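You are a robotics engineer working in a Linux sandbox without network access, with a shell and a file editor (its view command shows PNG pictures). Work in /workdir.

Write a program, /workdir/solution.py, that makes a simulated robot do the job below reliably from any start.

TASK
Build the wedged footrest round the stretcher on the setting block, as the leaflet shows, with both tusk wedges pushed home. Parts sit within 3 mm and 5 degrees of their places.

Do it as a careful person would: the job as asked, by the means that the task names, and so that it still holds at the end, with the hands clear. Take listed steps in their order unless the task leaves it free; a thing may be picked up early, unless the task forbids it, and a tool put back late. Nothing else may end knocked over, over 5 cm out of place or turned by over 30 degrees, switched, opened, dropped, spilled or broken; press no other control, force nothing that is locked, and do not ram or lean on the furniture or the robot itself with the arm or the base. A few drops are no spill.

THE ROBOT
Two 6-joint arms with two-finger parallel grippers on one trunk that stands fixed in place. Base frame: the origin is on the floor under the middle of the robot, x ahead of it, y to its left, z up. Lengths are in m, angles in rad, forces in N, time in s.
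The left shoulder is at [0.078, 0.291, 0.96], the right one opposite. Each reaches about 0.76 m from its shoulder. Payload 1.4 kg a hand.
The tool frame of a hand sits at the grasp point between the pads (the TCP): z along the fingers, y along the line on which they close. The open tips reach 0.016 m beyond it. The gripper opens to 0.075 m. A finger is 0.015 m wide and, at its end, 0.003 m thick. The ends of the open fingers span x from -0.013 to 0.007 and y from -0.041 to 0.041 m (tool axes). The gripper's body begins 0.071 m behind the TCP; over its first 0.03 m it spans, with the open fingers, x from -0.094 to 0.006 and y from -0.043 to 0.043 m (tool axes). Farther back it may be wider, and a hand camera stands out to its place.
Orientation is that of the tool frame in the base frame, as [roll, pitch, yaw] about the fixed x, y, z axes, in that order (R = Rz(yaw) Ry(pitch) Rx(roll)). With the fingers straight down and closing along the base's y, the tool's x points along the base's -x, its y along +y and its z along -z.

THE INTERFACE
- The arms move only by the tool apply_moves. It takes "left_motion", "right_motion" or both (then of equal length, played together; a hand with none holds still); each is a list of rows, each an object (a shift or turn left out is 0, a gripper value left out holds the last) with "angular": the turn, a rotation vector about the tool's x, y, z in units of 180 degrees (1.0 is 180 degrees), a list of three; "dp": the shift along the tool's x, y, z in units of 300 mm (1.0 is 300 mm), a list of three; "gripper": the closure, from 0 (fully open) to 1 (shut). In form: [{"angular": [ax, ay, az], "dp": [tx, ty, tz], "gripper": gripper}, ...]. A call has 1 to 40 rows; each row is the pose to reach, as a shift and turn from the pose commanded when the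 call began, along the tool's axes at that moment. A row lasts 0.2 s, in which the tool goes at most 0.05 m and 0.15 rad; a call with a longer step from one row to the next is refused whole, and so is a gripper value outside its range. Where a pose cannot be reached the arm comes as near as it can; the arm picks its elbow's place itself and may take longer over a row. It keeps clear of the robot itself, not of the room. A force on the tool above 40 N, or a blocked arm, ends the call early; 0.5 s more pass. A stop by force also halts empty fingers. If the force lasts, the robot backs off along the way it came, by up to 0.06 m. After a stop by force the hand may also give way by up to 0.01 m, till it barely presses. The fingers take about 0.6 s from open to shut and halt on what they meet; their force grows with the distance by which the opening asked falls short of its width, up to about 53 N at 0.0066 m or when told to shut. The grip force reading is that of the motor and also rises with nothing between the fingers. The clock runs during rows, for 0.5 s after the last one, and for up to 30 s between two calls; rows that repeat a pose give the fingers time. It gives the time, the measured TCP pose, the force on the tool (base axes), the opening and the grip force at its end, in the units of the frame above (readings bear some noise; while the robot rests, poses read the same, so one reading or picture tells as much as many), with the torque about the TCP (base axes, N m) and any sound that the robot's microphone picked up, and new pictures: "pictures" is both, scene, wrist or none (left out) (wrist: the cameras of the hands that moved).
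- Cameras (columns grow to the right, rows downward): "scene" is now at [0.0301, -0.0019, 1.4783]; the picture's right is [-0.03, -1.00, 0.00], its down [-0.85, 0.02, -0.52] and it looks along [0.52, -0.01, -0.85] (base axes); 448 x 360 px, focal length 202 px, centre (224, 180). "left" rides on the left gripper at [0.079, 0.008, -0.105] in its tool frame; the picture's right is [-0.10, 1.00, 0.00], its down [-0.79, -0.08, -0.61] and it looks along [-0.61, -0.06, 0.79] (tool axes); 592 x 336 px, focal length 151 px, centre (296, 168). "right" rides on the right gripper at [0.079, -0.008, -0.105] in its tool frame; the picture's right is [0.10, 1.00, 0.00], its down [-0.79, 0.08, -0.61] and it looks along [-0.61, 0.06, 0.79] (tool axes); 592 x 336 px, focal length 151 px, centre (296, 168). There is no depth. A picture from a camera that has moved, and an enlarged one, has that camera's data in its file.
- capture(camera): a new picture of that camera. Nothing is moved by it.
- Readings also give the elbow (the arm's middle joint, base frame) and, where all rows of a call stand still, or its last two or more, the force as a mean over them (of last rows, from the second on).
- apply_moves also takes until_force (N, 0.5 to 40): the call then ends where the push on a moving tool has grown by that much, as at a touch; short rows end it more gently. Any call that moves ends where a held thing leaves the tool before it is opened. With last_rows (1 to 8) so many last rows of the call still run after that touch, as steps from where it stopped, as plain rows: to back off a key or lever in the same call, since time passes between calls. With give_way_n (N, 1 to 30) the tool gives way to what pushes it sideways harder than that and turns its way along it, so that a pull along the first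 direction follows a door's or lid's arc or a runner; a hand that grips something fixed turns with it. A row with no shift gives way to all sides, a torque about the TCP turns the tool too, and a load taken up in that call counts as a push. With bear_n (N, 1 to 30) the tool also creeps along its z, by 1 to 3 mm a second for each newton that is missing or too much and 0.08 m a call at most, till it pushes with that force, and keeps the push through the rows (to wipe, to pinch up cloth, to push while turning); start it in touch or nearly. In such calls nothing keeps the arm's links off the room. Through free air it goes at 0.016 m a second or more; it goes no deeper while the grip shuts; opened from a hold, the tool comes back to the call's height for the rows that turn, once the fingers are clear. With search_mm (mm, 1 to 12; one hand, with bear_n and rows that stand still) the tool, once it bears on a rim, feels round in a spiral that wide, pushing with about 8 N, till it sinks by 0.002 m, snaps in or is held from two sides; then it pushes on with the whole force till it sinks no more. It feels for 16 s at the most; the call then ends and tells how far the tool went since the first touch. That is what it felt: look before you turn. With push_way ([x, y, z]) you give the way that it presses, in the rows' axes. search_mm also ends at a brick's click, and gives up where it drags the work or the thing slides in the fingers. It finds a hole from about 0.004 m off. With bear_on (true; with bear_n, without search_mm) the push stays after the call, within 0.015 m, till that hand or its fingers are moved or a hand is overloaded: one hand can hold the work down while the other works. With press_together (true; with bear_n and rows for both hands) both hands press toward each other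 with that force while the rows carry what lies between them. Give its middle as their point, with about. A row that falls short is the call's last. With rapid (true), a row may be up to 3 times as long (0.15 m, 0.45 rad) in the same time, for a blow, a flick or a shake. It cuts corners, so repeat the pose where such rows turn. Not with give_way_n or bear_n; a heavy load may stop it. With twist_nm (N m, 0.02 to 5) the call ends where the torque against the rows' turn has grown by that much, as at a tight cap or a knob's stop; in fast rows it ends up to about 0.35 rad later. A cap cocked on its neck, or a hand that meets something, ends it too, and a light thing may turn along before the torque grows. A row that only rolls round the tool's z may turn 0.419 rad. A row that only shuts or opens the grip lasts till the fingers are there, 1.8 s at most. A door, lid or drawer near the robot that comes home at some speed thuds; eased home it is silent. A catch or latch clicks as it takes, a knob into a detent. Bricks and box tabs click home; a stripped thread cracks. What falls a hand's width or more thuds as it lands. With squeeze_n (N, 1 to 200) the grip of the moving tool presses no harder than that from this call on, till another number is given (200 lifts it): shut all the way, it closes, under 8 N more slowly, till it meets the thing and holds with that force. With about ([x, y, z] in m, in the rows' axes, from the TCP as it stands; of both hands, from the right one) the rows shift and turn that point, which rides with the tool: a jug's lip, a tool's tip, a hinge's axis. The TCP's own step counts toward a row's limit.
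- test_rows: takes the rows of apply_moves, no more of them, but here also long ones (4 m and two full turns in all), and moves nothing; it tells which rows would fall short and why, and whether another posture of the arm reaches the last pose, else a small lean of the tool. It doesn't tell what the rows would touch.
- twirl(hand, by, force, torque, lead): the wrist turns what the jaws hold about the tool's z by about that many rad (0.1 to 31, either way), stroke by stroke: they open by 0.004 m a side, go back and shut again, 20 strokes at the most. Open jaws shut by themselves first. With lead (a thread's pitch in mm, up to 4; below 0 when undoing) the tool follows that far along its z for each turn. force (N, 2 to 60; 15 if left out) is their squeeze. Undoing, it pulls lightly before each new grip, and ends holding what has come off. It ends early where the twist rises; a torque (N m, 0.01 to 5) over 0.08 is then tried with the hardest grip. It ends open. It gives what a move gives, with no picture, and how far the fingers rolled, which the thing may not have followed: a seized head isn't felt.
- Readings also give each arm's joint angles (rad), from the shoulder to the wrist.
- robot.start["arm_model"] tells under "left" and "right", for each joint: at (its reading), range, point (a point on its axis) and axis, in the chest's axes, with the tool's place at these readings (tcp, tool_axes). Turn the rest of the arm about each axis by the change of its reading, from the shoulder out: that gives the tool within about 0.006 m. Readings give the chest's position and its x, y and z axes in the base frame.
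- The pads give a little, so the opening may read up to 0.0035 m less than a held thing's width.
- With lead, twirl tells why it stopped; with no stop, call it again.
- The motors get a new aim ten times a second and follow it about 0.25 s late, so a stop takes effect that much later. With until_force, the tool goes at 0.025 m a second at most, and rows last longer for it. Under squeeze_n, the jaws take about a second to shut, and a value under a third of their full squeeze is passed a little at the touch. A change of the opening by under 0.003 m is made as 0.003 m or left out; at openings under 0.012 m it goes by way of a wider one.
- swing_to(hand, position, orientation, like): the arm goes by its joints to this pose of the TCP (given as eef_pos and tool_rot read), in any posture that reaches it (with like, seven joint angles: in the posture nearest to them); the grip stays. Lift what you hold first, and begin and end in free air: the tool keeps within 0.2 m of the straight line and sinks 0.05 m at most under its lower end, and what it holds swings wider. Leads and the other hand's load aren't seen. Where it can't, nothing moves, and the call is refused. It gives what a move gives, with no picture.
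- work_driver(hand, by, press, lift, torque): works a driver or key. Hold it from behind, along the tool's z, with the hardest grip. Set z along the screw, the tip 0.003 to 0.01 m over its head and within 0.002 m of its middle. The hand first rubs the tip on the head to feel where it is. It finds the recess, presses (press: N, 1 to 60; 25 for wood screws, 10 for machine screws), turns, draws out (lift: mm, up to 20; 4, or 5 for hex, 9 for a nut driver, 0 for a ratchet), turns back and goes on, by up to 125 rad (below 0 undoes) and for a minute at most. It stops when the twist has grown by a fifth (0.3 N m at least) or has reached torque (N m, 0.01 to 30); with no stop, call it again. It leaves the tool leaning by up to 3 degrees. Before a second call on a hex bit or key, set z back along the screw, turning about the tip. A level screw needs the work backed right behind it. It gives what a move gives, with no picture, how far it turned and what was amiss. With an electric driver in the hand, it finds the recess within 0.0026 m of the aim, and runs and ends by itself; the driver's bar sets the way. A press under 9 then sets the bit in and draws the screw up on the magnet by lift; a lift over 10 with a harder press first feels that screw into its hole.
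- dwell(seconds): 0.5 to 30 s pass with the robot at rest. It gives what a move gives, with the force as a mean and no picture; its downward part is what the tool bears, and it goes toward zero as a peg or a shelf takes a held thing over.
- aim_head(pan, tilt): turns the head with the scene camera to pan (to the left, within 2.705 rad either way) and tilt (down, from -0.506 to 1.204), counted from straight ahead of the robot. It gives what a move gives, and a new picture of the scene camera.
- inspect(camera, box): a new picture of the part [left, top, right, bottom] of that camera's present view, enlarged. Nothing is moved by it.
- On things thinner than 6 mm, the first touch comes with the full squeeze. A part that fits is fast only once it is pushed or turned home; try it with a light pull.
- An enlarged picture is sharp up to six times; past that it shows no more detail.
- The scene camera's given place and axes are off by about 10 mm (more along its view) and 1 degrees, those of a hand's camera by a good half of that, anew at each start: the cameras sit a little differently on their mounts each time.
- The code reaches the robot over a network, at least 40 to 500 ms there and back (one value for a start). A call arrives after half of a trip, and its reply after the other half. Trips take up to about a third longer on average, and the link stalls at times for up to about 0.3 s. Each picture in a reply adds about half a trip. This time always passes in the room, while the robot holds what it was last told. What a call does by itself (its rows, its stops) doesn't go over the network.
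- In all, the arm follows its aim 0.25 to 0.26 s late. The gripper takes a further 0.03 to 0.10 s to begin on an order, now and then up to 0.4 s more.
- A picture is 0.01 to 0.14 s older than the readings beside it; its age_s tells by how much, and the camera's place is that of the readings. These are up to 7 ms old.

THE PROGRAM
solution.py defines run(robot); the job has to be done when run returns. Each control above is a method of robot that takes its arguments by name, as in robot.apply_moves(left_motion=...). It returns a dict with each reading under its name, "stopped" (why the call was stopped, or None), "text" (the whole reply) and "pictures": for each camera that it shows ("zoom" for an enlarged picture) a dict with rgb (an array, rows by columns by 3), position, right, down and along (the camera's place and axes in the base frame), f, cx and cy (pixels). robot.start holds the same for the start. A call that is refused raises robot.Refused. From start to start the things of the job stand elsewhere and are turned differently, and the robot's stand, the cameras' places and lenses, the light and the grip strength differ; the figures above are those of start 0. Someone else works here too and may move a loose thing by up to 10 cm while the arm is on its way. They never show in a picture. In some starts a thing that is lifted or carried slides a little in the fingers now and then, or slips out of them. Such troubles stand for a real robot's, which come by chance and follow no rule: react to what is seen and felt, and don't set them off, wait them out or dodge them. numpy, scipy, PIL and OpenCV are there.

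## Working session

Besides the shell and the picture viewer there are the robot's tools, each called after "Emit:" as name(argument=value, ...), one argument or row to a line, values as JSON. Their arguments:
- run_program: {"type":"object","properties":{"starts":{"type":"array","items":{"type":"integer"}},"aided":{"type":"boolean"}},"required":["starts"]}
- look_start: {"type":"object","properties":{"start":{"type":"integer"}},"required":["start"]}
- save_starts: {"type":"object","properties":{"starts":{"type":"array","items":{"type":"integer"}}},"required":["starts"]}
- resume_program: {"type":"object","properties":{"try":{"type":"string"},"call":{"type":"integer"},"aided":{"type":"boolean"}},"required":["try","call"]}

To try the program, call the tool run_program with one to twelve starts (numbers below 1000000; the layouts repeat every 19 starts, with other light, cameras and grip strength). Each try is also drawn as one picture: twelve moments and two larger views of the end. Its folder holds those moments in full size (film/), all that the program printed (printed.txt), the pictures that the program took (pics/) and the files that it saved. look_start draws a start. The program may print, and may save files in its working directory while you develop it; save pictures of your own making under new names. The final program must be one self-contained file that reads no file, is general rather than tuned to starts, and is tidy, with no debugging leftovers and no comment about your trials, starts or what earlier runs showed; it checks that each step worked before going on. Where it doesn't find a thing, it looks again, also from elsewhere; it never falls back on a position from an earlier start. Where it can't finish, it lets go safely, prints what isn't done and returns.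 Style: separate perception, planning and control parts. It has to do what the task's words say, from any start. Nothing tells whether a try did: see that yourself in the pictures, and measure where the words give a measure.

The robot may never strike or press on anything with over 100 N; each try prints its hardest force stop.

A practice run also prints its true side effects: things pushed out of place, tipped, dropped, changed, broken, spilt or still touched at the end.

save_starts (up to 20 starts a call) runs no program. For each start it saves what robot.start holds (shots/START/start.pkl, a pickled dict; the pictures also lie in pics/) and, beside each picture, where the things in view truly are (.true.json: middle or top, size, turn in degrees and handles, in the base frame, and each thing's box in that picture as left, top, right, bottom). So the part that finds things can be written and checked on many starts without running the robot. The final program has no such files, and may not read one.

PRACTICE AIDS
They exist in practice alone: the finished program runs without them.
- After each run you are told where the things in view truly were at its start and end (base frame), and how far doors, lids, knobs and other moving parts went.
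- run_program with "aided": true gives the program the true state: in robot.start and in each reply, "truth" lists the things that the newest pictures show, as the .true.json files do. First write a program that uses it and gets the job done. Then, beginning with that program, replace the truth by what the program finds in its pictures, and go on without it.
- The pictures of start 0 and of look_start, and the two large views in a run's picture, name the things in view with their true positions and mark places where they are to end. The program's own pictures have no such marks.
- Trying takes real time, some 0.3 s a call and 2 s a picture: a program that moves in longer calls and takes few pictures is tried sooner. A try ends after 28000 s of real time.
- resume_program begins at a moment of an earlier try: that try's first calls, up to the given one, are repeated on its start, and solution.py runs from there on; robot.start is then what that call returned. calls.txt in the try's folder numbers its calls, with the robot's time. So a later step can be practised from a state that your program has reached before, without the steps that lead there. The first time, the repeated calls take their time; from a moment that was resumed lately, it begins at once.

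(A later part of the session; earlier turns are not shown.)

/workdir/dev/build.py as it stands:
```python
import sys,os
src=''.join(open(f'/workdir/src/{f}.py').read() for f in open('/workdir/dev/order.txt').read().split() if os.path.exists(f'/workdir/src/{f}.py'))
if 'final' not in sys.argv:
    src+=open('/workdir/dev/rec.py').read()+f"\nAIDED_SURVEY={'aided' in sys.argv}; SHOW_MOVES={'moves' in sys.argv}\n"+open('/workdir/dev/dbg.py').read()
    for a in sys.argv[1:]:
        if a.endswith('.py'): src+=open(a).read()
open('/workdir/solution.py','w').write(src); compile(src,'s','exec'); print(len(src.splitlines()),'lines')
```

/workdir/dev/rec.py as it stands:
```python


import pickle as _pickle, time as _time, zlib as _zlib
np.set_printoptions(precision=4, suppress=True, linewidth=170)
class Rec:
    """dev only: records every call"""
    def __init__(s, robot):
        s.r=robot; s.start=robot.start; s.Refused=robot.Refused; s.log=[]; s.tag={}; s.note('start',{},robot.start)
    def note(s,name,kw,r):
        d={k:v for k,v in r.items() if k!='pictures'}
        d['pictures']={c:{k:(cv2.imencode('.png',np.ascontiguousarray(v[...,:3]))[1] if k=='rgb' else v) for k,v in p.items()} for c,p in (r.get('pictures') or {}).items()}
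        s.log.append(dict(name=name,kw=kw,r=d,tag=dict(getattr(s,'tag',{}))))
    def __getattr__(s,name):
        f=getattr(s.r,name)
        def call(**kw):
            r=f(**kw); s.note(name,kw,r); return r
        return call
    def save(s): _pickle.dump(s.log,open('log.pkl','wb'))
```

```bash
cd /workdir; cat src/r_skill.py
```

```text
# ======================================================================================
# Control: taking, carrying and seating parts
# ======================================================================================

class Skills:
    PECKS = np.array([(0, 0), (0, 0), (0, 0.9), (0, -0.9), (0.9, 0), (-0.9, 0), (0, 0), (1.2, 1.5), (-1.2, -1.5)]) * MM

    def __init__(self, rig, bench, eyes, planner):
        self.rig, self.bench, self.eyes, self.planner = rig, bench, eyes, planner

    def go(self, arm, tool, opening=None):
        route = self.planner.route(arm, tool, max(arm.opening, opening or 0))
        self.rig.travel({arm: route}, opening)

    def go_over(self, arm, tool, height, opening=None, top=TRAVEL_HEIGHT):
        """To the upper end of the way that leads down to the tool pose. The other hand makes room if it can."""
        other = self.rig.other(arm)
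        if other.held is None:
            self.park(other)
        self.go(arm, self.planner.climb(arm, tool, [height * Z], top)[-1], opening)

    @staticmethod
    def resting_pose(arm):
        reading = pose((0.15, arm.sign * 0.55, 1.0), hand_turn(arm.sign * 60 * DEG, 0))
        return arm.frames(arm.chain.solve(reading)[0])[6]

    def park(self, arm):
        if np.linalg.norm(difference(self.resting_pose(arm), arm.hand.world)[:3]) > 0.05:
            self.go(arm, self.resting_pose(arm))

    def orient(self, arm):
        """Learn roughly how the arm's readings are off, by looking straight down on the parts."""
        for across, yaw, tilt in ((0.28, -70, -15), (0.2, 0, 0)):
            self.go(arm, pose((0.33, arm.sign * across, 0.95), hand_turn(arm.sign * yaw * DEG, tilt * DEG)))
            self.eyes.look(arm, corners_of(*self.bench.parts))
        self.park(arm)

    def look_round(self):
        """Seek the missing parts through the hands' cameras, from one lookout after another."""
        maps = [self.bench.table]
        for arm, tool in self.planner.lookouts():
            self.go(arm, tool, FULL_OPENING)
            self.eyes.look(arm, corners_of(*self.bench.parts))
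            maps.append(self.eyes.map_table(arm))
            find_parts(maps, self.bench.missing(), self.bench.things())
            self.park(arm)
            if not self.bench.missing():
                break

    def see(self, arm, focus, close=(), **options):
        lost = self.eyes.look(arm, focus, close, **options)
        if lost:
            raise Trouble(f"the {lost[0].name} is not where it was")

    def follow(self, arm, corners):
        """Along the corners: slowly while near things, faster on the last stretch."""
        arm.lag = np.zeros(6)
        for corner in corners[:-1]:
            self.rig.move({arm: corner}, 6 * MM)
        self.rig.move({arm: corners[-1]}, 20 * MM)

    def settle(self, arm, tool, tolerance, shake=1.0):
        """To the tool pose through free air, and again till the hand is on the upright line through it."""
        for attempt in range(5):
            self.rig.move({arm: tool}, 5 * MM, shake=shake)
            error = arm.hand.world[:3, 3] - tool[:3, 3]
            if arm.miss(tool) < tolerance and abs(error[2]) < 2.5 * MM:
                break
            if np.linalg.norm(error) > (12 if attempt else 25) * MM:
                raise Trouble(f"something is in the way of the {arm.side} hand")

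    def grasp(self, move):
        """Find the part from above, go down to it and shut the fingers on it."""
        arm, part, kind = move.arm, move.part, move.part.kind
        base, planned = part.parent or part, part.world

        def tool(height=0):
            return shifted(part.world @ move.take, height * Z)

        self.go_over(arm, tool(), 30 * MM, kind.opening)
        self.see(arm, corners_of(base, part), doubts={base: 3, part: 3})
        above = corners_of(part)[:, 2].max() - apply(tool(), 16 * MM * Z)[2]
        if np.abs(corners_of(part) - apply(planned, kind.shape.box_corners())).max() > 12 * MM:
            raise Trouble(f"the {kind.name} has been moved")
        self.rig.move({arm: tool(above + 12 * MM)}, 15 * MM)
        self.see(arm, corners_of(base, part), [corners_of(part)] * (base is not part), doubts={base: 1, part: 1})
        self.settle(arm, tool(above + 6 * MM), 2 * MM, shake=0)
        self.rig.move({arm: tool()}, 5 * MM, shake=0.8)
        if arm.miss(tool()) > 1.5 * MM or abs(arm.hand.world[2, 3] - tool()[2, 3]) > 1.5 * MM:
            self.rig.move({arm: tool()}, 5 * MM, shake=0.8)
        if arm.hand.world[2, 3] > tool(4 * MM)[2, 3]:
            raise Trouble(f"the fingers do not get down to the {kind.name}")
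        self.rig.set_opening([arm], 0)
        if not -4.5 * MM < arm.opening - kind.width < 2 * MM:
            raise Trouble(f"the fingers missed the {kind.name}")
        self.take_over(arm, part)

    def take_over(self, arm, part):
        """The part rides in the hand from now on, flat between the pads."""
        arm.origin = Frame(part.local, parent=part.parent)
        part.attach(arm.hand)
        across = part.local[:3, :3] @ part.kind.across
        if part.kind is PEG:
            across = unit(Y - part.local[:3, 2] * part.local[1, 2])
        local = turned_about(part.local, np.zeros(3), np.cross(across, Y) * np.sign(across[1]))
        part.local, arm.held = shifted(local, -local[1, 3] * Y), part

    def pick(self, move):
        arm, part = move.arm, move.part
        self.grasp(move)
        hanging = arm.hand.world[2, 3] - corners_of(part)[:, 2].min()
        top = max(TRAVEL_HEIGHT, TABLE + 0.095 + hanging)
        self.follow(arm, self.planner.climb(arm, arm.hand.world, move.way_out, top)[1:])
        self.see(arm, corners_of(part))

    def release(self, arms, parent=None):
        """Stop pushing, then open the fingers a little."""
        opening = max(arm.opening for arm in arms) + 8 * MM
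        for arm in arms:
            arm.held.attach(parent)
            arm.held, arm.lag = None, np.zeros(6)
        self.rig.move({arm: arm.hand.world for arm in arms}, 5 * MM, HELD)
        self.rig.set_opening(arms, opening)

    def withdraw(self, arm):
        self.follow(arm, self.planner.climb(arm, arm.hand.world, [30 * MM * Z])[1:])

    def stand(self, arm, place, anchor=None):
        """Bring the held part down on the table at the place, which may be given in an anchor's axes."""
        part = arm.held
        near = [part, anchor] if anchor else [part]

        def tool(height=0):
            return shifted((anchor.world @ place if anchor else place) @ inverse(part.local), height * Z)

        self.go_over(arm, tool(), 30 * MM, top=tool(0.09)[2, 3])
        self.see(arm, corners_of(*near))
        self.rig.move({arm: tool(16 * MM)}, 10 * MM)
        self.see(arm, corners_of(*near), scene=bool(anchor))
        self.settle(arm, tool(5 * MM), 1.2 * MM)
        for _ in range(4):
            self.rig.move({arm: tool(-2 * MM)}, 3 * MM, shake=0.8)
            if arm.hand.world[2, 3] < tool(1 * MM)[2, 3]:
                break

    def leave_on_table(self, arm):
        part = arm.held
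        self.release([arm])
        part.local = upright((*part.local[:2, 3], part.kind.lies_at), yaw_of(part.local))
        self.withdraw(arm)

    def deliver(self, move):
        if move.base:
            self.insert(move)
        else:
            self.stand(move.arm, move.goal)
            self.leave_on_table(move.arm)
            self.see(move.arm, corners_of(move.part), doubts={move.part: 3})

    def retire(self, arm):
        """Whatever went before: leave the arm parked, with nothing in its hand."""
        part, low = arm.held, arm.hand.world[2, 3] < TRAVEL_HEIGHT - 10 * MM
        if part:
            self.rig.set_opening([arm], 0)
        if part and arm.opening < part.kind.width - 4.5 * MM:
            part.attach(None)
            arm.held = None
        elif part and self.bench.is_engaged(part):
            self.release([arm], self.bench.stretcher)
        elif part and corners_of(part)[:, 2].min() < TABLE + 7 * MM:
            self.leave_on_table(arm)
        elif low and not part and arm.opening > 3 * MM:
            self.rig.set_opening([arm], min(arm.opening + 6 * MM, FULL_OPENING))
        if arm.held or arm.hand.world[2, 3] < TRAVEL_HEIGHT - 10 * MM:
            self.withdraw(arm)
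        if arm.held:
            self.deliver(self.planner.plan_return(arm))
        self.park(arm)

    def give_up(self, arm):
        """Leave the hand empty and clear. If all else fails, set what it holds on whatever is right below."""
        try:
            self.retire(arm)
        except Trouble:
            with contextlib.suppress(Trouble):
                if arm.held:
                    self.rig.move({arm: shifted(arm.hand.world, -self.planner.room_below(arm) * Z)}, 4 * MM)
            with contextlib.suppress(Trouble):
                if arm.held:
                    self.release([arm])
                self.withdraw(arm)

    def leg_tool(self, arm, seat, out):
        """The tool pose with the held leg so far out from its seat."""
        return self.bench.stretcher.world @ shifted(seat, np.sign(seat[0, 3]) * out * X) @ inverse(arm.held.local)

    def leg_error(self, arm, seat):
        """How far the held leg is from its seat: outward, across and upward."""
        error = apply(inverse(self.bench.stretcher.world), arm.held.world[:3, 3]) - seat[:3, 3]
        return error * (np.sign(seat[0, 3]), 1, 1)

    def slide(self, tools, squeeze=0, free=LEVEL):
        """Move legs that stand on the table, bearing on it lightly and toward the stretcher's middle."""
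        middle = self.bench.stretcher.world[:3, 3]
        forces = {arm: -0.7 * Z + squeeze * unit((middle - arm.held.world[:3, 3]) * (1, 1, 0)) for arm in tools}
        for arm, tool in tools.items():
            if arm.hand.world[2, 3] > tool[2, 3] + 1 * MM:
                arm.lag[2] = max(arm.lag[2] - 1.5 * MM, -8 * MM)
        self.rig.move(tools, 3 * MM, free, forces, shake=1)

    def thread_leg(self, arm, seat):
        """Stand the held leg before the tenon and slide it over the tenon's end."""
        stretcher, leg = self.bench.stretcher, arm.held
        if leg is self.bench.occupant((LEG, np.sign(seat[0, 3]), 0)):
            if self.leg_error(arm, seat)[0] < 47 * MM:
                return
        else:
            self.stand(arm, shifted(seat, np.sign(seat[0, 3]) * LEG_RUN * X), stretcher)
        for _ in range(5):
            self.slide({arm: self.leg_tool(arm, seat, 56 * MM)})
            self.see(arm, corners_of(leg, stretcher), slack=1.5, scene=True)
            for _ in range(5):
                _, across, up = self.leg_error(arm, seat)
                if abs(across) < 0.7 * MM and up < 1 * MM:
                    break
                self.slide({arm: self.leg_tool(arm, seat, 55 * MM)})
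            if self.leg_error(arm, seat)[2] > 2.5 * MM:
                raise Trouble("something is under a leg")
            for out in (50, 45, 40):
                self.slide({arm: self.leg_tool(arm, seat, out * MM)})
            self.see(arm, corners_of(leg, stretcher), doubts={stretcher: 4}, slack=1.5, scene=True)
            if self.leg_error(arm, seat)[0] < 47 * MM:
                return
            arm.lag[:2] = 0
        raise Trouble("a leg does not go on its tenon")

    def close_legs(self, seats):
        """Both hands slide their legs up to the shoulders and leave the stretcher in the middle of its block."""
        stretcher, block = self.bench.stretcher, self.bench.block.world
        legs, ends = [arm.held for arm in seats], np.sign([seat[0, 3] for seat in seats.values()])
        axis, astray = block[:3, 0], np.zeros(2)

        def tools(out):
            drift = apply(inverse(block), stretcher.world[:3, 3])[0]
            return {arm: shifted(self.leg_tool(arm, seat, out), -(drift + offset) * axis)
                    for (arm, seat), offset in zip(seats.items(), astray)}

        def measure():
            places = self.eyes.along_block(legs)
            astray[:] = places - [apply(inverse(block), leg.world[:3, 3])[0] for leg in legs]
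            return places * ends - abs(place_of(LEG, 1)[0, 3])

        for out in np.array([28, 16, 7]) * MM:
            if any(self.leg_error(arm, seat)[0] > out for arm, seat in seats.items()):
                self.slide(tools(out))
        for arm in seats:
            self.see(arm, corners_of(arm.held, stretcher), doubts={stretcher: 4}, slack=1.5, scene=True)
        measure()
        self.slide(tools(3 * MM))
        for attempt in range(6):
            for _ in range(2):
                self.slide(tools(0), 2 + 0.5 * attempt)
                common = np.mean([arm.lag[:3] @ axis for arm in seats])
                for arm in seats:
                    arm.lag[:3] += (common - arm.lag[:3] @ axis) * axis
            outs = measure()
            if outs.sum() < 1.5 * MM and np.ptp(outs) < 1.8 * MM:
                break
        for arm in seats:
            self.see(arm, corners_of(arm.held, stretcher), doubts={stretcher: 4}, slack=2, scene=True)
        self.release(list(seats), stretcher)
        for arm in seats:
            self.withdraw(arm)
            self.see(arm, corners_of(*legs), doubts={leg: 3 for leg in legs}, scene=True)

    def sink(self, arm, tool, gate, beside, look):
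        """Lower the held part through the opening at the gate's height. If it lands on the rim, try anew."""
        for attempt, offset in enumerate(self.PECKS + beside):
            self.settle(arm, tool(gate + 4 * MM, beside), 0.9 * MM)
            if attempt % 2 == 0:
                look()
            if arm.miss(tool(gate + 4 * MM, offset)) > 0.9 * MM:
                self.settle(arm, tool(gate + 4 * MM, offset), 0.9 * MM)
            for depth, shake in ((8, 1), (12, 1.6)):
                self.rig.move({arm: tool(gate - depth * MM, offset)}, 2.5 * MM, 0.5 * LEVEL, shake=shake)
                if arm.hand.world[2, 3] < tool(gate - 4.5 * MM)[2, 3]:
                    return
        raise Trouble(f"the {arm.held.name} does not go into its seat")

    def drive(self, arm, seat, tool, look):
        """Bear down on the part in the seat, harder and harder, till it is home."""
        for force in (2.5, 3.7, 5, 6.5, 8.5, 11) if seat[0] is WEDGE else (3, 7, 12):
            self.rig.move({arm: tool(0)}, 6 * MM, 0.5 * LEVEL, {arm: -force * Z}, shake=0.6)
            look(slack=1.5)
            if self.bench.height_in(seat) < 0.7 * MM:
                break

    def recentre(self, arm):
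        """If the footrest has crept along its block, draw it back by the held part, which sits in it."""
        stretcher, axis = self.bench.stretcher, self.bench.block.world[:3, 0]
        astray = self.eyes.along_block([stretcher])[0]
        way = -np.sign(astray)
        tool = shifted(arm.hand.world, -astray * axis)
        for force in np.arange(1, 7, 0.3) if abs(astray) > 1.4 * MM else ():
            self.rig.move({arm: tool}, 5 * MM, HELD, {arm: way * force * axis}, shake=0.8)
            if way * self.eyes.along_block([stretcher])[0] > -0.7 * MM:
                break

    def insert(self, move):
        """Lower the held part into its seat, let go of it and see that it is down.

        A rail first straddles the legs beside their notches, which sets it right lengthwise.
        """
        arm, part, kind, base, place = move.arm, move.part, move.part.kind, move.base, move.place
        pivot = place[:3, 3] + (move.gates[0] + kind.shape.low[2]) * Z
        lean = move.lean @ base.world[:3, :3]

        def tool(height, offset=(0, 0)):
            raised = turned_about(shifted(place, np.r_[offset, height]), pivot, lean)
            entry = self.bench.entry(move.seat, height) if move.seat else np.zeros(6)
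            return base.world @ stepped(raised, entry) @ inverse(part.local)

        def look(**options):
            site = apply(base.world @ place, kind.shape.box_corners())
            close = [np.vstack([site, corners_of(part)])] * (kind in (WEDGE, PEG))
            self.see(arm, corners_of(part, *self.bench.with_riders(base)), close, **{"scene": True, **options})

        self.go_over(arm, shifted(tool(move.drop), move.aside), move.gates[0] - move.drop + 14 * MM)
        look(scene=False)
        self.rig.move({arm: shifted(tool(move.gates[0] + 12 * MM), move.aside)}, 6 * MM)
        for gate in move.gates:
            self.sink(arm, tool, gate, (0, 0 if gate == move.gates[-1] else -4 * MM), look)
        self.rig.move({arm: tool(move.drop or -4 * MM)}, 4 * MM, 0.5 * LEVEL, shake=1)
        if kind is WEDGE and move.seat and not move.drop:
            self.drive(arm, move.seat, tool, look)
        if kind in (RAIL, TREAD) and move.seat[2] < 0:
            self.recentre(arm)
        self.release([arm], base)
        part.local = place
        self.withdraw(arm)
        look(doubts={part: 3, base: 2})

    def press(self, seat, arm, stance):
        """Push down with the shut fingertips on the part in the seat. The stance is the tool's pose on it."""
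        part = self.bench.occupant(seat)

        def tool(height):
            return shifted(part.world @ stance, height * Z)

        def look(**options):
            self.see(arm, corners_of(part, *self.bench.fitted(LEG)), [corners_of(part)], doubts={part: 2}, **options)

        self.go_over(arm, tool(0), 30 * MM, 0)
        look()
        self.settle(arm, tool(22 * MM), 2 * MM, shake=0)
        look(scene=True)
        if self.bench.height_in(seat) > 1 * MM:
            self.settle(arm, tool(5 * MM), 1.2 * MM)
            self.rig.move({arm: tool(-5 * MM)}, 3 * MM, 0.5 * LEVEL, shake=1)
            self.drive(arm, seat, tool, look)
            self.rig.move({arm: tool(0)}, 8 * MM, HELD)
        self.withdraw(arm)
        look(scene=True)
```

```bash
cd /workdir; cat src/s_job.py; cat dev/inj.py dev/x6.py dev/dbg.py dev/sm.sh
```

```text
# ======================================================================================
# Planning: the steps of the leaflet
# ======================================================================================

class Job:
    TRIES = 3

    def __init__(self, robot):
        self.rig, self.bench = Rig(robot), Bench()
        self.eyes, self.planner = Eyes(self.rig, self.bench), Planner(self.rig, self.bench)
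        self.skills = Skills(self.rig, self.bench, self.eyes, self.planner)

    def prepare(self):
        bench = self.bench
        for arm in self.rig.arms:
            self.eyes.calibrate(arm)
        self.rig.travel({arm: [arm.angles_for(self.skills.resting_pose(arm))[0]] for arm in self.rig.arms})
        self.eyes.aim_head()
        bench.table = self.eyes.map_table()
        bench.leaflets = bench.table.find_leaflets()
        find_parts([bench.table], bench.missing(), bench.things())
        if bench.stretcher in bench.missing():
            raise Trouble("the stretcher is not to be seen")
        bench.table = self.eyes.level_head(bench.table)
        if bench.stretcher.world[0, 1] < 0:
            bench.stretcher.local = bench.stretcher.local @ STRETCHER.symmetries[1]
        bench.block.attach(None)
        for arm in self.rig.arms:
            self.skills.orient(arm)
        self.find_rest([bench.holder])

    def find_rest(self, moved):
        """Seek from elsewhere what the scene camera has not shown."""
        bench = self.bench
        if bench.missing():
            self.skills.look_round()
        if bench.missing():
            raise Trouble(f"a {bench.missing()[0].name} is not to be seen")
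        if bench.holder in moved:
            bench.holder_home = bench.holder.world
        bench.table.mark_bare(bench.parts)

    def take_stock(self):
        """With both hands out of the way, see where everything is now."""
        bench = self.bench
        for arm in self.rig.arms:
            self.skills.retire(arm)
        bench.table = self.eyes.map_table()
        moved = bench.missing() + self.eyes.review(bench.table, [part for part in bench.parts if part.parent is None])
        find_parts([bench.table], moved, bench.things())
        self.find_rest(moved)

    def shift(self, part, good):
        """Put a part down elsewhere, so that good() holds. Tells whether there was such a spot."""
        move = self.planner.plan_shift(part, good)
        if move:
            self.skills.pick(move)
            self.skills.deliver(move)
        return move is not None

    def uncover(self, part):
        """If a neighbour keeps the fingers from the part, put that neighbour elsewhere."""
        bench, planner, skin = self.bench, self.planner, apply(part.world, part.shape.skin)
        neighbours = [other for other in bench.parts if other.parent is None and other not in (part, bench.stretcher)]
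        for other in sorted(neighbours, key=lambda other: gaps(skin, [other], 0.2).min())[:3]:
            if planner.can_take(part):
                break
            if planner.can_take(part, [thing for thing in bench.things() if not thing.rides_on(other)]):
                self.shift(other, lambda: planner.stays_handy(other) and planner.can_take(part))

    def clear_site(self):
        bench, planner = self.bench, self.planner
        for part in (*bench.loose(RAIL), *bench.loose(TREAD), bench.holder):
            if planner.in_the_way(part) or not planner.stays_handy(part):
                self.uncover(part)
                if not self.shift(part, lambda: planner.stays_handy(part)) and planner.in_the_way(part):
                    if not self.shift(part, lambda: True):
                        raise Trouble(f"the {part.name} can't be got out of the way")

    def choose(self, seat):
        """The handiest move of a loose part to this seat. If there is none that is handy, a part is first laid better."""
        bench, planner, kind = self.bench, self.planner, seat[0]
        others = [other for other in SEATS if other[0] is kind and other != seat]
        parts = [part for part in bench.loose(kind) if part not in map(bench.occupant, others)]
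        later = [other for other in others if not bench.occupant(other)]
        moves = sorted(filter(None, (planner.plan_fitting(part, seat) for part in parts)), key=lambda move: move.cost)
        handy = [move for move in moves if not move.is_awkward()]
        if handy:
            return next((move for move in handy
                         if planner.can_serve([part for part in parts if part is not move.part], later)), handy[0])
        for part in parts:
            self.uncover(part)
            suits = functools.partial(planner.is_handy, part, seat)
            if suits() or self.shift(part, suits) or (part.parent and not moves and self.shift(part.parent, suits)):
                moves = list(filter(None, [planner.plan_fitting(part, seat)]))
                break
        if not moves:
            raise Trouble(f"there is no way to bring a {kind.name} to its place")
        return moves[0]

    def fit_legs(self):
        self.clear_site()
        places = {}
        for arm in self.rig.arms:
            seat = (LEG, -arm.sign, 0)
            leg = self.bench.occupant(seat)
            move = self.planner.plan_fitting(leg, seat) if leg else self.choose(seat)
            if move is None:
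                raise Trouble("the fingers do not get at a leg")
            places[arm] = move.place
            if leg:
                self.skills.grasp(move)
            else:
                self.skills.pick(move)
            self.skills.thread_leg(arm, move.place)
        self.skills.close_legs(places)

    def fit(self, seat, afresh):
        """Fill the seat. A part that sits there badly is pressed down or, to begin afresh, taken out and put in again."""
        bench, part = self.bench, self.bench.occupant(seat)
        if seat[0] is LEG:
            self.fit_legs()
            return
        move = self.choose(seat) if part is None else afresh and self.planner.plan_fitting(part, seat)
        if move:
            self.skills.pick(move)
            self.skills.insert(move)
        if not bench.is_done(seat) or (seat[0] is WEDGE and bench.height_in(seat) > 1.2 * MM):
            self.skills.press(seat, *self.planner.plan_press(seat))

    def build(self):
        self.prepare()
        self.carry_on()

    def carry_on(self):
        failures, troubled = dict.fromkeys(SEATS, 0), False
        while self.bench.open_seats() and max(failures.values()) < self.TRIES:
            seat = self.bench.open_seats()[0]
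            try:
                if troubled:
                    self.take_stock()
                troubled = False
                self.fit(seat, failures[seat] % 2 == 1)
                if not self.bench.is_done(seat):
                    raise Trouble(f"a {seat[0].name} does not sit in its place")
            except Trouble as trouble:
                print("Trouble:", trouble)
                failures[seat], troubled = failures[seat] + 1, True

    def finish(self):
        for arm in self.rig.arms:
            self.skills.give_up(arm)
        left = [seat[0].name for seat in self.bench.open_seats()]
        print("Not done. Parts not in their places: " + ", ".join(left) if left else "The footrest is built.")


def run(robot):
    job = Job(robot)
    try:
        job.build()
    except Trouble as trouble:
        print("Trouble:", trouble)
    finally:
        job.finish()

_G['drop']=None
_play=Rig.play
def _play2(self,commands,opening=None,**o):
    arm=next(iter(commands)); d=_G['drop']
    if d and arm.held and opening is None and len(commands)==1:
        way=list(commands[arm]); k=d(arm,way)
        if k is not None:
            _G['drop']=None; print(f'[{_n()}] INJECT drop',arm.held.name,'row',k,'of',len(way),np.round(arm.held.world[:3,3]*1e3))
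            way=(way+[way[-1]]*3)[:k+3][-40:]; steps=inverse(arm.command)@np.array(way); g=float(np.clip(1-(arm.opening+0.005)/FULL_OPENING,0,1))
            rows=[{"dp":(s[:3,3]/0.3).tolist(),"angular":(rotation_vector(s[:3,:3])/np.pi).tolist(),**({'gripper':g} if i>=k else {})} for i,s in enumerate(steps)]
            self.call('apply_moves',**{arm.side+'_motion':rows}); arm.command=way[-1]
            _play(self,{arm:[arm.command]*2},0)
            raise Trouble('injected: the held thing left the tool')
    return _play(self,commands,opening,**o)
Rig.play=_play2
def _dropper(mode,rng):
    """lift: at a height over the start; carry: in the travel; hover: over the seat"""
    h=rng.uniform(0.035,0.08); st={}
    def d(arm,way):
        z0=st.setdefault('z',arm.command[2,3]); W=np.array(way)[:,:3,3]; lateral=np.linalg.norm(W[-1,:2]-arm.command[:2,3])
        if mode=='lift': return int(np.argmax(W[:,2]>z0+h)) if W[:,2].max()>z0+h else (0 if lateral>0.04 and arm.command[2,3]>z0+0.03 else None)
        if lateral>0.04 and arm.command[2,3]>z0+0.03:
            st['far']=True
            return int(rng.integers(1,min(len(way),36))) if mode=='carry' else None
        return len(way)-1 if st.get('far') else None
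    return d
def _exp(self):
    b,P,S=self.bench,self.planner,self.skills; rng=np.random.default_rng(int(abs(self.rig.robot.start['left_eef_pos'][0])*1e4))
    for kind in (WEDGE,PEG,RAIL,LEG):
        for mode in ('lift','carry'):
            c=[p for p in b.loose(kind) if p.world[2,3]>0]
            moves=[m for m in (P.plan_fitting(p,s) for p in c for s in SEATS if s[0] is kind) if m]
            if not moves: continue
            m=min(moves,key=lambda m:m.cost); _G['drop']=_dropper(mode,rng)
            try:
                S.pick(m); S.go_over(m.arm,m.goal@m.grip,0.09,top=0.96)
            except Trouble as t: print('Trouble',t)
            _G['drop']=None
            if m.arm.held and m.arm.opening<0.004: m.part.attach(None); m.part.local=NOWHERE; m.arm.held=None
            try: S.retire(m.arm)
            except Trouble as t: print('Trouble',t)
    self.eyes.map_table(); _dump(self)
    print([(t['name'],t['centre'],t['yaw'],t['tilt']) for t in self.rig.call('capture',camera='scene')['truth'] if t['name'] in KINDS])
Job.carry_on=_exp


import sys as _sys, traceback as _tb
_G={}
def _overlay(fit,view):
    im=view.rgb[...,::-1].copy()
    for e in fit.edges:
        if e.view is view and hasattr(e,'found'):
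            for p,ww in zip(e.pixels,e.misses(1.2)[1]):
                cv2.circle(im,(int(p[0]*16),int(p[1]*16)),14,(0,200,0) if ww>0.45 else (255,0,255),-1,cv2.LINE_AA,4)
    return im
def _six(d): return np.round(np.r_[d[:3]*1e3,d[3:]/DEG],1)
def _wrap(cls,name,before=None,after=None):
    f=getattr(cls,name)
    def g(self,*a,**k):
        c=before(self,*a,**k) if before else None
        r=f(self,*a,**k)
        if after: after(self,r,c,*a,**k)
        return r
    setattr(cls,name,g)
def _n(): return len(_G['rec'].log)-1
def _save(fit,tag=''):
    ims=[_overlay(fit,v) for v in fit.views]; h=max(i.shape[0] for i in ims)
    cv2.imwrite(f'ov_{_n():04d}{tag}.jpg',np.hstack([np.pad(i,((0,h-i.shape[0]),(0,0),(0,0))) for i in ims]),[cv2.IMWRITE_JPEG_QUALITY,85])
def _after_look(self,lost,t0,arm,*a,**k):
    fit=self.last
    _save(fit)
    _G.setdefault('looks',[]).append(dict(n=_n(),arm=arm.side,hand=arm.hand.local,mount=arm.camera.local,opening=arm.opening,head=stepped(self.head.local,fit.unknowns[self.head]@fit.state[fit.part_of(self.head)]) if self.head in fit.unknowns else None,
        cams=['scene' if v.camera is self.head else 'hand' for v in fit.views],screens=[[f.world for f in a.all_parts()] for a in self.rig.arms],
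        parts=[(p.name,p.world,'hand' if p.parent is arm.hand else 'other' if p.parent is not None and not isinstance(p.parent,Part) else p.parent and p.parent.name) for p in self.bench.parts]))
    sup=' '.join(f'{p.name[:3]}:{fit.support(p)[0]:.2f}/{fit.support(p)[1]}' for p in fit.things if fit.support(p)[1])
    mv=' '.join(f'{f.name[:3]}{_six(difference(f.local,fit.starts[f]))}' for f in fit.unknowns if f.name and np.abs(_six(difference(f.local,fit.starts[f]))).max()>1.2)
    print(f'[{_n()}] look {arm.side[0]} hand{_six(difference(arm.hand.local,fit.starts[arm.hand]))} {sup} | {mv} {'LOST '+str([p.name for p in lost]) if lost else ''} ({_time.time()-t0:.1f}s)')
_wrap(Eyes,'look',lambda *a,**k:_time.time(),_after_look)
def _after_move(self,r,c,tools,*a,**k):
    if _G.get('moves'): print(f'[{_n()}]   move',*[f'{arm.side[0]} err{_six(difference(arm.hand.world,t))} lag{_six(arm.lag)}' for arm,t in tools.items()])
_wrap(Rig,'move',None,_after_move)
_wrap(Rig,'set_opening',None,lambda s,r,c,arms,o:print(f'[{_n()}] opening',o,[a.opening for a in arms]))
_wrap(Eyes,'calibrate',None,lambda s,r,c,arm:print('mount',arm.side,_six(difference(arm.camera.local,arm.given_mount))))
def _after_plan(self,m,t0,*a,**k):
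    part=m.part
    if _G.get('quiet') or not m: return
    t=m and m.part.world@m.grip; g=m and m.goal@m.grip
    print(f'[{_n()}] plan',part.name,np.round(part.world[:3,3]*1e3),m and (m.arm.side,np.round(m.grip[:3,3]*1e3),'tilt',round(np.arctan2(-t[2,0],-t[2,2])/DEG),'yaw',round(yaw_of(t@pose(turn=POINTING_DOWN))/DEG),round(yaw_of(g@pose(turn=POINTING_DOWN))/DEG),'lean',round(np.linalg.norm(m.lean)/DEG),len(m.way_out),'drop',round(m.drop*1e3)),f'({_time.time()-t0:.1f}s)')
_wrap(Job,'choose',lambda *a,**k:_time.time(),_after_plan)
def _after_along(self,r,c,parts): _save(self.last); print(f'[{_n()}] along',np.round(r*1e3,1),'est',[round(apply(inverse(self.bench.block.world),p.world[:3,3])[0]*1e3,1) for p in parts],[round(self.last.support(p)[0],2) for p in parts],_truth('leg board'))
_wrap(Eyes,'along_block',None,_after_along)
def _truth(name):
    for l in _G['rec'].log[::-1]:
        if l['r'].get('pictures') and 'truth' in l['r']: return [[round(c*1e3) for c in t['centre']]+[t['yaw'],t['tilt']] for t in l['r']['truth'] if t['name']==name]
def _say(cls,name): _wrap(cls,name,lambda s,*a,**k:print(f'[{_n()}] >>',name,*[getattr(x,'side',None) or getattr(x,'name',None) or (round(x*1e3) if isinstance(x,float) else '') for x in a]))
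for _f in 'stand thread_leg close_legs sink press retire deliver drive recentre'.split(): _say(Skills,_f)
_wrap(Eyes,'map_table',None,lambda s,T,c,arm=None:(print(f'[{_n()}] map',arm and arm.side),cv2.imwrite(f'map_{_n():04d}.jpg',np.hstack([np.clip(T.colours(TABLE)[...,::-1],0,255),np.repeat(255*(T.wood(TABLE)*T.top)[...,None],3,2)])[::-1,::-1].astype(np.uint8))))
_wrap(Job,'find_rest',None,lambda s,*a:print(f'[{_n()}] found',' '.join(f'{p.name[0]}({p.world[0,3]*1e3:.0f},{p.world[1,3]*1e3:.0f},{yaw_of(p.world)/DEG:.0f})' for p in s.bench.parts if p.parent is None)))
_say(Job,'take_stock'); _say(Job,'shift')
_wrap(Planner,'plan_press',None,lambda s,r,c,*a:print('   press with',r[0].side,'tilt',round(np.arctan2(-r[1][2,0],-r[1][2,2])/DEG)))
def _after_fit(self,r,c,seat,afresh):
    kind,end,side=seat
    p=min(self.bench.fitted(kind),key=lambda p:self.bench.misfit(p,place_of(kind,end,side))[0]); d,a=self.bench.misfit(p,place_of(kind,end,side))
    print(f'[{_n()}] FITTED',kind.name,end,side,np.round((p.local[:3,3]-place_of(kind,end,side)[:3,3])*1e3,1),round(a/DEG,1),f'{_time.time()-_G["t0"]:.0f}s',_truth('tusk wedge') if kind is WEDGE else '')
_wrap(Job,'fit',None,_after_fit)
def _dump(job,*a,**k):
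    b=job.bench; fr=[*b.parts,*[a.hand for a in job.rig.arms]]
    _G.setdefault('states',[]).append(dict(n=_n(),parts=[(p.local,None if p.parent is None else fr.index(p.parent)) for p in b.parts],block=b.block.local,home=b.holder_home,bare=b.table.bare.astype(np.float16),
        leaflets=[(l.local,l.shape.skin) for l in b.leaflets],head=job.eyes.head.local,
        arms=[dict(state=a.state,covariance=a.covariance,reading=a.reading,opening=a.opening,mount=a.camera.local,rest=a.rest,rest_place=a.rest_place) for a in job.rig.arms]))
    _pickle.dump(_G['states'],open('states.pkl','wb'))
_wrap(Job,'fit',_dump); _wrap(Job,'take_stock',_dump)
KINDS={'leg board':LEG,'tenoned stretcher':STRETCHER,'notched rail':RAIL,'tread board':TREAD,'peg holder':HOLDER,'tusk wedge':WEDGE,'walnut peg':PEG}
_run=run
def run(robot):
    _sys.stdout=open('dbg.txt','w',buffering=1); _G['rec']=R=Rec(robot); _G['moves']=SHOW_MOVES; t=_G['t0']=_time.time()
    try: _run(R)
    except Exception: print(_tb.format_exc())
    finally:
        R.save(); _pickle.dump(_G.get('looks',[]),open('looks.pkl','wb')); print('END',_n(),round(_time.time()-t))
for d in runs/$1_start*; do echo "$d: $(grep -c FITTED $d/dbg.txt) fitted, $(tail -n1 $d/dbg.txt)"; grep -E 'Trouble|Error|LOST|Not done|>> (shift|press)' $d/dbg.txt | cut -c1-200; done
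```

```bash
cd /workdir; cp -r src /workdir/src_ctx8; python3 dev/build.py moves
```

```text
2360 lines
```

Emit:
run_program(
  starts=[114,115,116,117,118,119,120,121],
  aided=true,
)

```text
start 114: the program ran to its end; ended at 874 s after 461 calls; force stops 0; side effects: none; picture: runs/027_start114/film.png
truly, at the start (base frame, m): leg board middle [0.512, 0.18, 0.8], turned -86.0 degrees; tusk wedge middle [0.395, 0.027, 0.777], turned -81.0 degrees; notched rail middle [0.507, -0.302, 0.756], turned 4.0 degrees; tread board middle [0.504, 0.277, 0.749], turned -5.0 degrees; leg board middle [0.6, -0.232, 0.8], turned -74.0 degrees; tusk wedge middle [0.43, -0.194, 0.777], turned -81.0 degrees; notched rail middle [0.499, -0.423, 0.756], turned 148.0 degrees; tread board middle [0.492, 0.414, 0.749], turned -4.0 degrees; walnut peg middle [0.401, -0.015, 0.766], turned -81.0 degrees; walnut peg middle [0.408, -0.059, 0.766], turned -81.0 degrees; walnut peg middle [0.416, -0.102, 0.766], turned -81.0 degrees; walnut peg middle [0.423, -0.146, 0.766], turned -81.0 degrees; peg holder middle [0.412, -0.08, 0.749], turned -81.0 degrees; star knob middle [0.446, -0.56, 0.752], turned 90.0 degrees; tenoned stretcher middle [0.551, 0.0, 0.799], turned -90.0 degrees; star knob middle [0.526, -0.56, 0.752], turned 90.0 degrees
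truly, at the end (base frame, m): leg board middle [0.552, 0.1, 0.8], turned -90.0 degrees; tusk wedge middle [0.552, 0.118, 0.805], turned 90.0 degrees; notched rail middle [0.499, 0.0, 0.844], turned 90.0 degrees; tread board middle [0.516, 0.0, 0.869], turned -90.0 degrees; leg board middle [0.551, -0.1, 0.8], turned -90.0 degrees; tusk wedge middle [0.551, -0.118, 0.805], turned -90.0 degrees; notched rail middle [0.604, 0.0, 0.844], turned -90.0 degrees; tread board middle [0.587, 0.0, 0.869], turned -90.0 degrees; walnut peg middle [0.516, -0.1, 0.858], turned -35.0 degrees; walnut peg middle [0.587, -0.1, 0.858], turned -79.0 degrees; walnut peg middle [0.587, 0.1, 0.858], turned -146.0 degrees; walnut peg middle [0.517, 0.1, 0.858], turned -79.0 degrees; star knob middle [0.446, -0.56, 0.752], turned 90.0 degrees; seat slat middle [0.499, -0.633, 0.75], turned 1.0 degrees; star knob middle [0.526, -0.56, 0.752], turned 90.0 degrees; seat slat middle [0.496, -0.704, 0.75], turned 0.0 degrees

start 115: the program ran to its end; ended at 672 s after 425 calls; force stops 0; side effects: none; picture: runs/027_start115/film.png
truly, at the start (base frame, m): leg board middle [0.429, 0.239, 0.8], turned -106.0 degrees; tusk wedge middle [0.338, 0.046, 0.777], turned -95.0 degrees; notched rail middle [0.359, -0.359, 0.756], turned 162.0 degrees; tread board middle [0.41, 0.337, 0.749], turned -3.0 degrees; leg board middle [0.473, -0.19, 0.8], turned -69.0 degrees; tusk wedge middle [0.32, -0.177, 0.777], turned -95.0 degrees; notched rail middle [0.344, -0.264, 0.756], turned 8.0 degrees; tread board middle [0.375, 0.437, 0.749], turned 8.0 degrees; walnut peg middle [0.335, 0.003, 0.766], turned -95.0 degrees; walnut peg middle [0.331, -0.041, 0.766],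 turned -95.0 degrees; walnut peg middle [0.327, -0.085, 0.766], turned -95.0 degrees; walnut peg middle [0.324, -0.129, 0.766], turned -95.0 degrees; peg holder middle [0.329, -0.063, 0.749], turned -95.0 degrees; tenoned stretcher middle [0.451, 0.05, 0.799], turned -90.0 degrees
truly, at the end (base frame, m): leg board middle [0.452, 0.15, 0.8], turned -91.0 degrees; tusk wedge middle [0.453, 0.168, 0.805], turned 89.0 degrees; notched rail middle [0.503, 0.049, 0.844], turned -91.0 degrees; tread board middle [0.417, 0.05, 0.869], turned -91.0 degrees; leg board middle [0.449, -0.05, 0.8], turned -91.0 degrees; tusk wedge middle [0.449, -0.068, 0.805], turned -91.0 degrees; notched rail middle [0.399, 0.051, 0.844], turned 89.0 degrees; tread board middle [0.486, 0.049, 0.869], turned -91.0 degrees; walnut peg middle [0.485, -0.051, 0.858], turned 166.0 degrees; walnut peg middle [0.417, 0.15, 0.858], turned -48.0 degrees; walnut peg middle [0.487, 0.149, 0.858], turned -11.0 degrees; walnut peg middle [0.414, -0.05, 0.858], turned 167.0 degrees; star knob middle [0.346, -0.51, 0.752], turned 90.0 degrees; seat slat middle [0.399, -0.583, 0.75], turned 1.0 degrees; seat slat middle [0.396, -0.654, 0.75], turned 0.0 degrees; star knob middle [0.426, -0.51, 0.752], turned 90.0 degrees

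start 116: the program ran to its end; ended at 885 s after 476 calls; force stops 0; side effects: none; picture: runs/027_start116/film.png
truly, at the start (base frame, m): leg board middle [0.296, 0.306, 0.8], turned -84.0 degrees; tusk wedge middle [0.276, 0.199, 0.777], turned -78.0 degrees; notched rail middle [0.343, -0.167, 0.756], turned 8.0 degrees; tread board middle [0.315, 0.37, 0.749], turned -1.0 degrees; leg board middle [0.448, -0.079, 0.8], turned -99.0 degrees; tusk wedge middle [0.321, -0.02, 0.777], turned -78.0 degrees; notched rail middle [0.477, -0.232, 0.756], turned -1.0 degrees; tread board middle [0.399, 0.516, 0.749], turned 4.0 degrees; walnut peg middle [0.285, 0.157, 0.766], turned -78.0 degrees; walnut peg middle [0.294, 0.114, 0.766], turned -78.0 degrees; walnut peg middle [0.303, 0.071, 0.766], turned -78.0 degrees; walnut peg middle [0.312, 0.028, 0.766], turned -78.0 degrees; star knob middle [0.296, -0.46, 0.752], turned 90.0 degrees; tenoned stretcher middle [0.401, 0.1, 0.799], turned -90.0 degrees; star knob middle [0.376, -0.46, 0.752], turned 90.0 degrees; peg holder middle [0.298, 0.092, 0.749], turned -78.0 degrees
truly, at the end (base frame, m): leg board middle [0.4, 0.199, 0.8], turned -90.0 degrees; tusk wedge middle [0.402, -0.019, 0.805], turned -90.0 degrees; notched rail middle [0.453, 0.099, 0.844], turned -90.0 degrees; tread board middle [0.366, 0.099, 0.869], turned -89.0 degrees; leg board middle [0.402, -0.001, 0.8], turned -90.0 degrees; tusk wedge middle [0.4, 0.217, 0.805], turned 90.0 degrees; notched rail middle [0.349, 0.099, 0.844], turned 90.0 degrees; tread board middle [0.436, 0.099, 0.869], turned -90.0 degrees; walnut peg middle [0.365, 0.199, 0.858], turned -45.0 degrees; walnut peg middle [0.435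, 0.199, 0.858], turned -56.0 degrees; walnut peg middle [0.367, -0.001, 0.858], turned 135.0 degrees; walnut peg middle [0.437, -0.001, 0.858], turned -136.0 degrees; star knob middle [0.296, -0.46, 0.752], turned 90.0 degrees; seat slat middle [0.349, -0.533, 0.75], turned 0.0 degrees; seat slat middle [0.346, -0.604, 0.75], turned 0.0 degrees; star knob middle [0.376, -0.46, 0.752], turned 90.0 degrees

start 117: the program ran to its end; ended at 597 s after 318 calls; force stops 0; side effects: none; picture: runs/027_start117/film.png
truly, at the start (base frame, m): leg board middle [0.567, 0.029, 0.8], turned -94.0 degrees; tusk wedge middle [0.391, 0.024, 0.777], turned -82.0 degrees; notched rail middle [0.389, -0.435, 0.756], turned 59.0 degrees; tread board middle [0.481, 0.113, 0.749], turned -5.0 degrees; leg board middle [0.563, -0.381, 0.8], turned -80.0 degrees; tusk wedge middle [0.424, -0.198, 0.777], turned -82.0 degrees; notched rail middle [0.609, -0.158, 0.756], turned 101.0 degrees; tread board middle [0.5, 0.25, 0.749], turned 6.0 degrees; walnut peg middle [0.397, -0.019, 0.766], turned -82.0 degrees; walnut peg middle [0.404, -0.062, 0.766], turned -82.0 degrees; walnut peg middle [0.41, -0.106, 0.766], turned -82.0 degrees; walnut peg middle [0.416, -0.149, 0.766], turned -82.0 degrees; peg holder middle [0.407, -0.084, 0.749], turned -82.0 degrees; tenoned stretcher middle [0.551, -0.15, 0.799], turned -90.0 degrees
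truly, at the end (base frame, m): leg board middle [0.551, -0.051, 0.8], turned -90.0 degrees; tusk wedge middle [0.552, -0.033, 0.805], turned 90.0 degrees; notched rail middle [0.524, -0.537, 0.756], turned 43.0 degrees; tread board middle [0.481, 0.113, 0.749], turned -5.0 degrees; leg board middle [0.551, -0.251, 0.8], turned -90.0 degrees; tusk wedge middle [0.551, -0.269, 0.805], turned -90.0 degrees; notched rail middle [0.563, -0.434, 0.756], turned 11.0 degrees; tread board middle [0.5, 0.25, 0.749], turned 6.0 degrees; walnut peg middle [0.394, -0.017, 0.766], turned -81.0 degrees; walnut peg middle [0.401, -0.061, 0.766], turned -81.0 degrees; walnut peg middle [0.408, -0.104, 0.766], turned -81.0 degrees; walnut peg middle [0.414, -0.148, 0.766], turned -81.0 degrees; star knob middle [0.526, -0.71, 0.752], turned 90.0 degrees; star knob middle [0.446, -0.71, 0.752], turned 90.0 degrees; seat slat middle [0.499, -0.783, 0.75], turned 1.0 degrees; seat slat middle [0.496, -0.854, 0.75], turned 0.0 degrees

start 118: the program ran to its end; ended at 882 s after 521 calls; force stops 0; side effects: none; picture: runs/027_start118/film.png
truly, at the start (base frame, m): leg board middle [0.439, 0.296, 0.8], turned -100.0 degrees; tusk wedge middle [0.399, 0.211, 0.777], turned -99.0 degrees; notched rail middle [0.437, -0.224, 0.756], turned 165.0 degrees; tread board middle [0.42, 0.393, 0.749], turned -8.0 degrees; leg board middle [0.605, -0.112, 0.8], turned -61.0 degrees; tusk wedge middle [0.364, -0.01, 0.777], turned -99.0 degrees; notched rail middle [0.463, -0.335, 0.756], turned -173.0 degrees; tread board middle [0.437, 0.497, 0.749], turned 179.0 degrees; walnut peg middle [0.392, 0.168, 0.766], turned -99.0 degrees; walnut peg middle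 [0.385, 0.125, 0.766], turned -99.0 degrees; walnut peg middle [0.378, 0.081, 0.766], turned -99.0 degrees; walnut peg middle [0.371, 0.038, 0.766], turned -99.0 degrees; peg holder middle [0.382, 0.103, 0.749], turned -99.0 degrees; tenoned stretcher middle [0.501, 0.1, 0.799], turned -90.0 degrees
truly, at the end (base frame, m): leg board middle [0.502, 0.201, 0.8], turned -90.0 degrees; tusk wedge middle [0.5, -0.017, 0.805], turned -90.0 degrees; notched rail middle [0.552, 0.1, 0.844], turned 90.0 degrees; tread board middle [0.466, 0.1, 0.869], turned -90.0 degrees; leg board middle [0.5, 0.001, 0.8], turned -90.0 degrees; tusk wedge middle [0.501, 0.219, 0.805], turned 90.0 degrees; notched rail middle [0.449, 0.101, 0.844], turned -90.0 degrees; tread board middle [0.536, 0.1, 0.869], turned 90.0 degrees; walnut peg middle [0.467, 0.201, 0.858], turned -102.0 degrees; walnut peg middle [0.465, 0.001, 0.858], turned -54.0 degrees; walnut peg middle [0.537, 0.2, 0.858], turned -147.0 degrees; walnut peg middle [0.535, 0.0, 0.858], turned -148.0 degrees; star knob middle [0.396, -0.46, 0.752], turned 90.0 degrees; seat slat middle [0.449, -0.533, 0.75], turned 1.0 degrees; seat slat middle [0.446, -0.604, 0.75], turned 0.0 degrees; star knob middle [0.476, -0.46, 0.752], turned 90.0 degrees

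start 119: the program ran to its end; ended at 862 s after 501 calls; force stops 0; side effects: none; picture: runs/027_start119/film.png
truly, at the start (base frame, m): leg board middle [0.419, 0.233, 0.8], turned -88.0 degrees; tusk wedge middle [0.262, 0.087, 0.777], turned -77.0 degrees; notched rail middle [0.373, -0.253, 0.756], turned 11.0 degrees; tread board middle [0.49, 0.319, 0.749], turned -5.0 degrees; leg board middle [0.427, -0.135, 0.8], turned -79.0 degrees; tusk wedge middle [0.313, -0.131, 0.777], turned -77.0 degrees; notched rail middle [0.397, -0.389, 0.756], turned -169.0 degrees; tread board middle [0.525, 0.436, 0.749], turned 9.0 degrees; walnut peg middle [0.272, 0.045, 0.766], turned -77.0 degrees; walnut peg middle [0.282, 0.002, 0.766], turned -77.0 degrees; walnut peg middle [0.292, -0.041, 0.766], turned -77.0 degrees; walnut peg middle [0.302, -0.083, 0.766], turned -77.0 degrees; peg holder middle [0.287, -0.019, 0.749], turned -77.0 degrees; tenoned stretcher middle [0.451, 0.05, 0.799], turned -90.0 degrees
truly, at the end (base frame, m): leg board middle [0.451, 0.151, 0.8], turned -90.0 degrees; tusk wedge middle [0.451, -0.067, 0.805], turned -90.0 degrees; notched rail middle [0.399, 0.051, 0.844], turned 90.0 degrees; tread board middle [0.416, 0.05, 0.869], turned -90.0 degrees; leg board middle [0.45, -0.049, 0.8], turned -90.0 degrees; tusk wedge middle [0.451, 0.169, 0.805], turned 90.0 degrees; notched rail middle [0.503, 0.051, 0.844], turned -90.0 degrees; tread board middle [0.486, 0.05, 0.869], turned -90.0 degrees; walnut peg middle [0.416, -0.049, 0.858], turned -124.0 degrees; walnut peg middle [0.416, 0.151, 0.858], turned -34.0 degrees; walnut peg middle [0.486, 0.15, 0.858], turned 10.0 degrees; walnut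 peg middle [0.485, -0.049, 0.858], turned -10.0 degrees; star knob middle [0.346, -0.51, 0.752], turned 90.0 degrees; seat slat middle [0.399, -0.583, 0.75], turned 1.0 degrees; seat slat middle [0.396, -0.654, 0.75], turned 0.0 degrees; star knob middle [0.426, -0.51, 0.752], turned 90.0 degrees

start 120: the program ran to its end; ended at 879 s after 514 calls; force stops 0; side effects: none; picture: runs/027_start120/film.png
truly, at the start (base frame, m): leg board middle [0.387, 0.146, 0.8], turned -89.0 degrees; tusk wedge middle [0.333, 0.079, 0.777], turned -122.0 degrees; notched rail middle [0.402, -0.345, 0.756], turned 17.0 degrees; tread board middle [0.338, 0.206, 0.749], turned 2.0 degrees; leg board middle [0.406, -0.252, 0.8], turned -87.0 degrees; tusk wedge middle [0.214, -0.111, 0.777], turned -122.0 degrees; notched rail middle [0.412, -0.469, 0.756], turned -177.0 degrees; tread board middle [0.347, 0.351, 0.749], turned 7.0 degrees; walnut peg middle [0.31, 0.043, 0.766], turned -122.0 degrees; walnut peg middle [0.287, 0.005, 0.766], turned -122.0 degrees; walnut peg middle [0.263, -0.032, 0.766], turned -122.0 degrees; walnut peg middle [0.24, -0.07, 0.766], turned -122.0 degrees; tenoned stretcher middle [0.401, -0.05, 0.799], turned -90.0 degrees; peg holder middle [0.275, -0.013, 0.749], turned -122.0 degrees; leaflet middle [0.661, -0.053, 0.873], turned -75.0 degrees
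truly, at the end (base frame, m): leg board middle [0.4, 0.05, 0.8], turned -90.0 degrees; tusk wedge middle [0.401, 0.068, 0.805], turned 90.0 degrees; notched rail middle [0.348, -0.05, 0.844], turned 90.0 degrees; tread board middle [0.366, -0.05, 0.869], turned -90.0 degrees; leg board middle [0.4, -0.149, 0.8], turned -90.0 degrees; tusk wedge middle [0.4, -0.167, 0.805], turned -90.0 degrees; notched rail middle [0.452, -0.05, 0.844], turned -90.0 degrees; tread board middle [0.434, -0.05, 0.869], turned -90.0 degrees; walnut peg middle [0.365, 0.05, 0.858], turned -102.0 degrees; walnut peg middle [0.435, -0.149, 0.858], turned 145.0 degrees; walnut peg middle [0.365, -0.15, 0.858], turned 132.0 degrees; walnut peg middle [0.435, 0.05, 0.858], turned -9.0 degrees; star knob middle [0.296, -0.61, 0.752], turned 90.0 degrees; star knob middle [0.376, -0.61, 0.752], turned 90.0 degrees; seat slat middle [0.349, -0.683, 0.75], turned 1.0 degrees; seat slat middle [0.346, -0.754, 0.75], turned 0.0 degrees

start 121: the program ran to its end; ended at 979 s after 524 calls; force stops 0; side effects: none; picture: runs/027_start121/film.png
truly, at the start (base frame, m): leg board middle [0.452, 0.23, 0.8], turned -98.0 degrees; tusk wedge middle [0.382, -0.003, 0.777], turned -101.0 degrees; notched rail middle [0.446, -0.275, 0.756], turned 0.0 degrees; tread board middle [0.415, 0.344, 0.749], turned 20.0 degrees; leg board middle [0.555, -0.211, 0.8], turned -98.0 degrees; tusk wedge middle [0.339, -0.223, 0.777], turned -101.0 degrees; notched rail middle [0.519, -0.409, 0.756], turned 47.0 degrees; tread board middle [0.528, 0.113, 0.749], turned 5.0 degrees; walnut peg middle [0.374, -0.046, 0.766], turned -101.0 degrees; walnut peg middle [0.365, -0.089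, 0.766], turned -101.0 degrees; walnut peg middle [0.357, -0.132, 0.766], turned -101.0 degrees; walnut peg middle [0.348, -0.175, 0.766], turned -101.0 degrees; peg holder middle [0.361, -0.11, 0.749], turned -101.0 degrees; tenoned stretcher middle [0.501, 0.0, 0.799], turned -90.0 degrees
truly, at the end (base frame, m): leg board middle [0.501, 0.099, 0.8], turned -90.0 degrees; tusk wedge middle [0.501, 0.117, 0.805], turned 90.0 degrees; notched rail middle [0.45, -0.001, 0.844], turned 90.0 degrees; tread board middle [0.537, 0.0, 0.869], turned -90.0 degrees; leg board middle [0.502, -0.1, 0.8], turned -90.0 degrees; tusk wedge middle [0.502, -0.118, 0.805], turned -90.0 degrees; notched rail middle [0.553, 0.0, 0.844], turned 90.0 degrees; tread board middle [0.467, -0.001, 0.869], turned -90.0 degrees; walnut peg middle [0.537, -0.1, 0.858], turned -78.0 degrees; walnut peg middle [0.536, 0.1, 0.858], turned -86.0 degrees; walnut peg middle [0.466, 0.099, 0.858], turned -94.0 degrees; walnut peg middle [0.467, -0.101, 0.858], turned -146.0 degrees; star knob middle [0.396, -0.56, 0.752], turned 90.0 degrees; seat slat middle [0.449, -0.633, 0.75], turned 1.0 degrees; star knob middle [0.476, -0.56, 0.752], turned 90.0 degrees; seat slat middle [0.446, -0.704, 0.75], turned 0.0 degrees
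```

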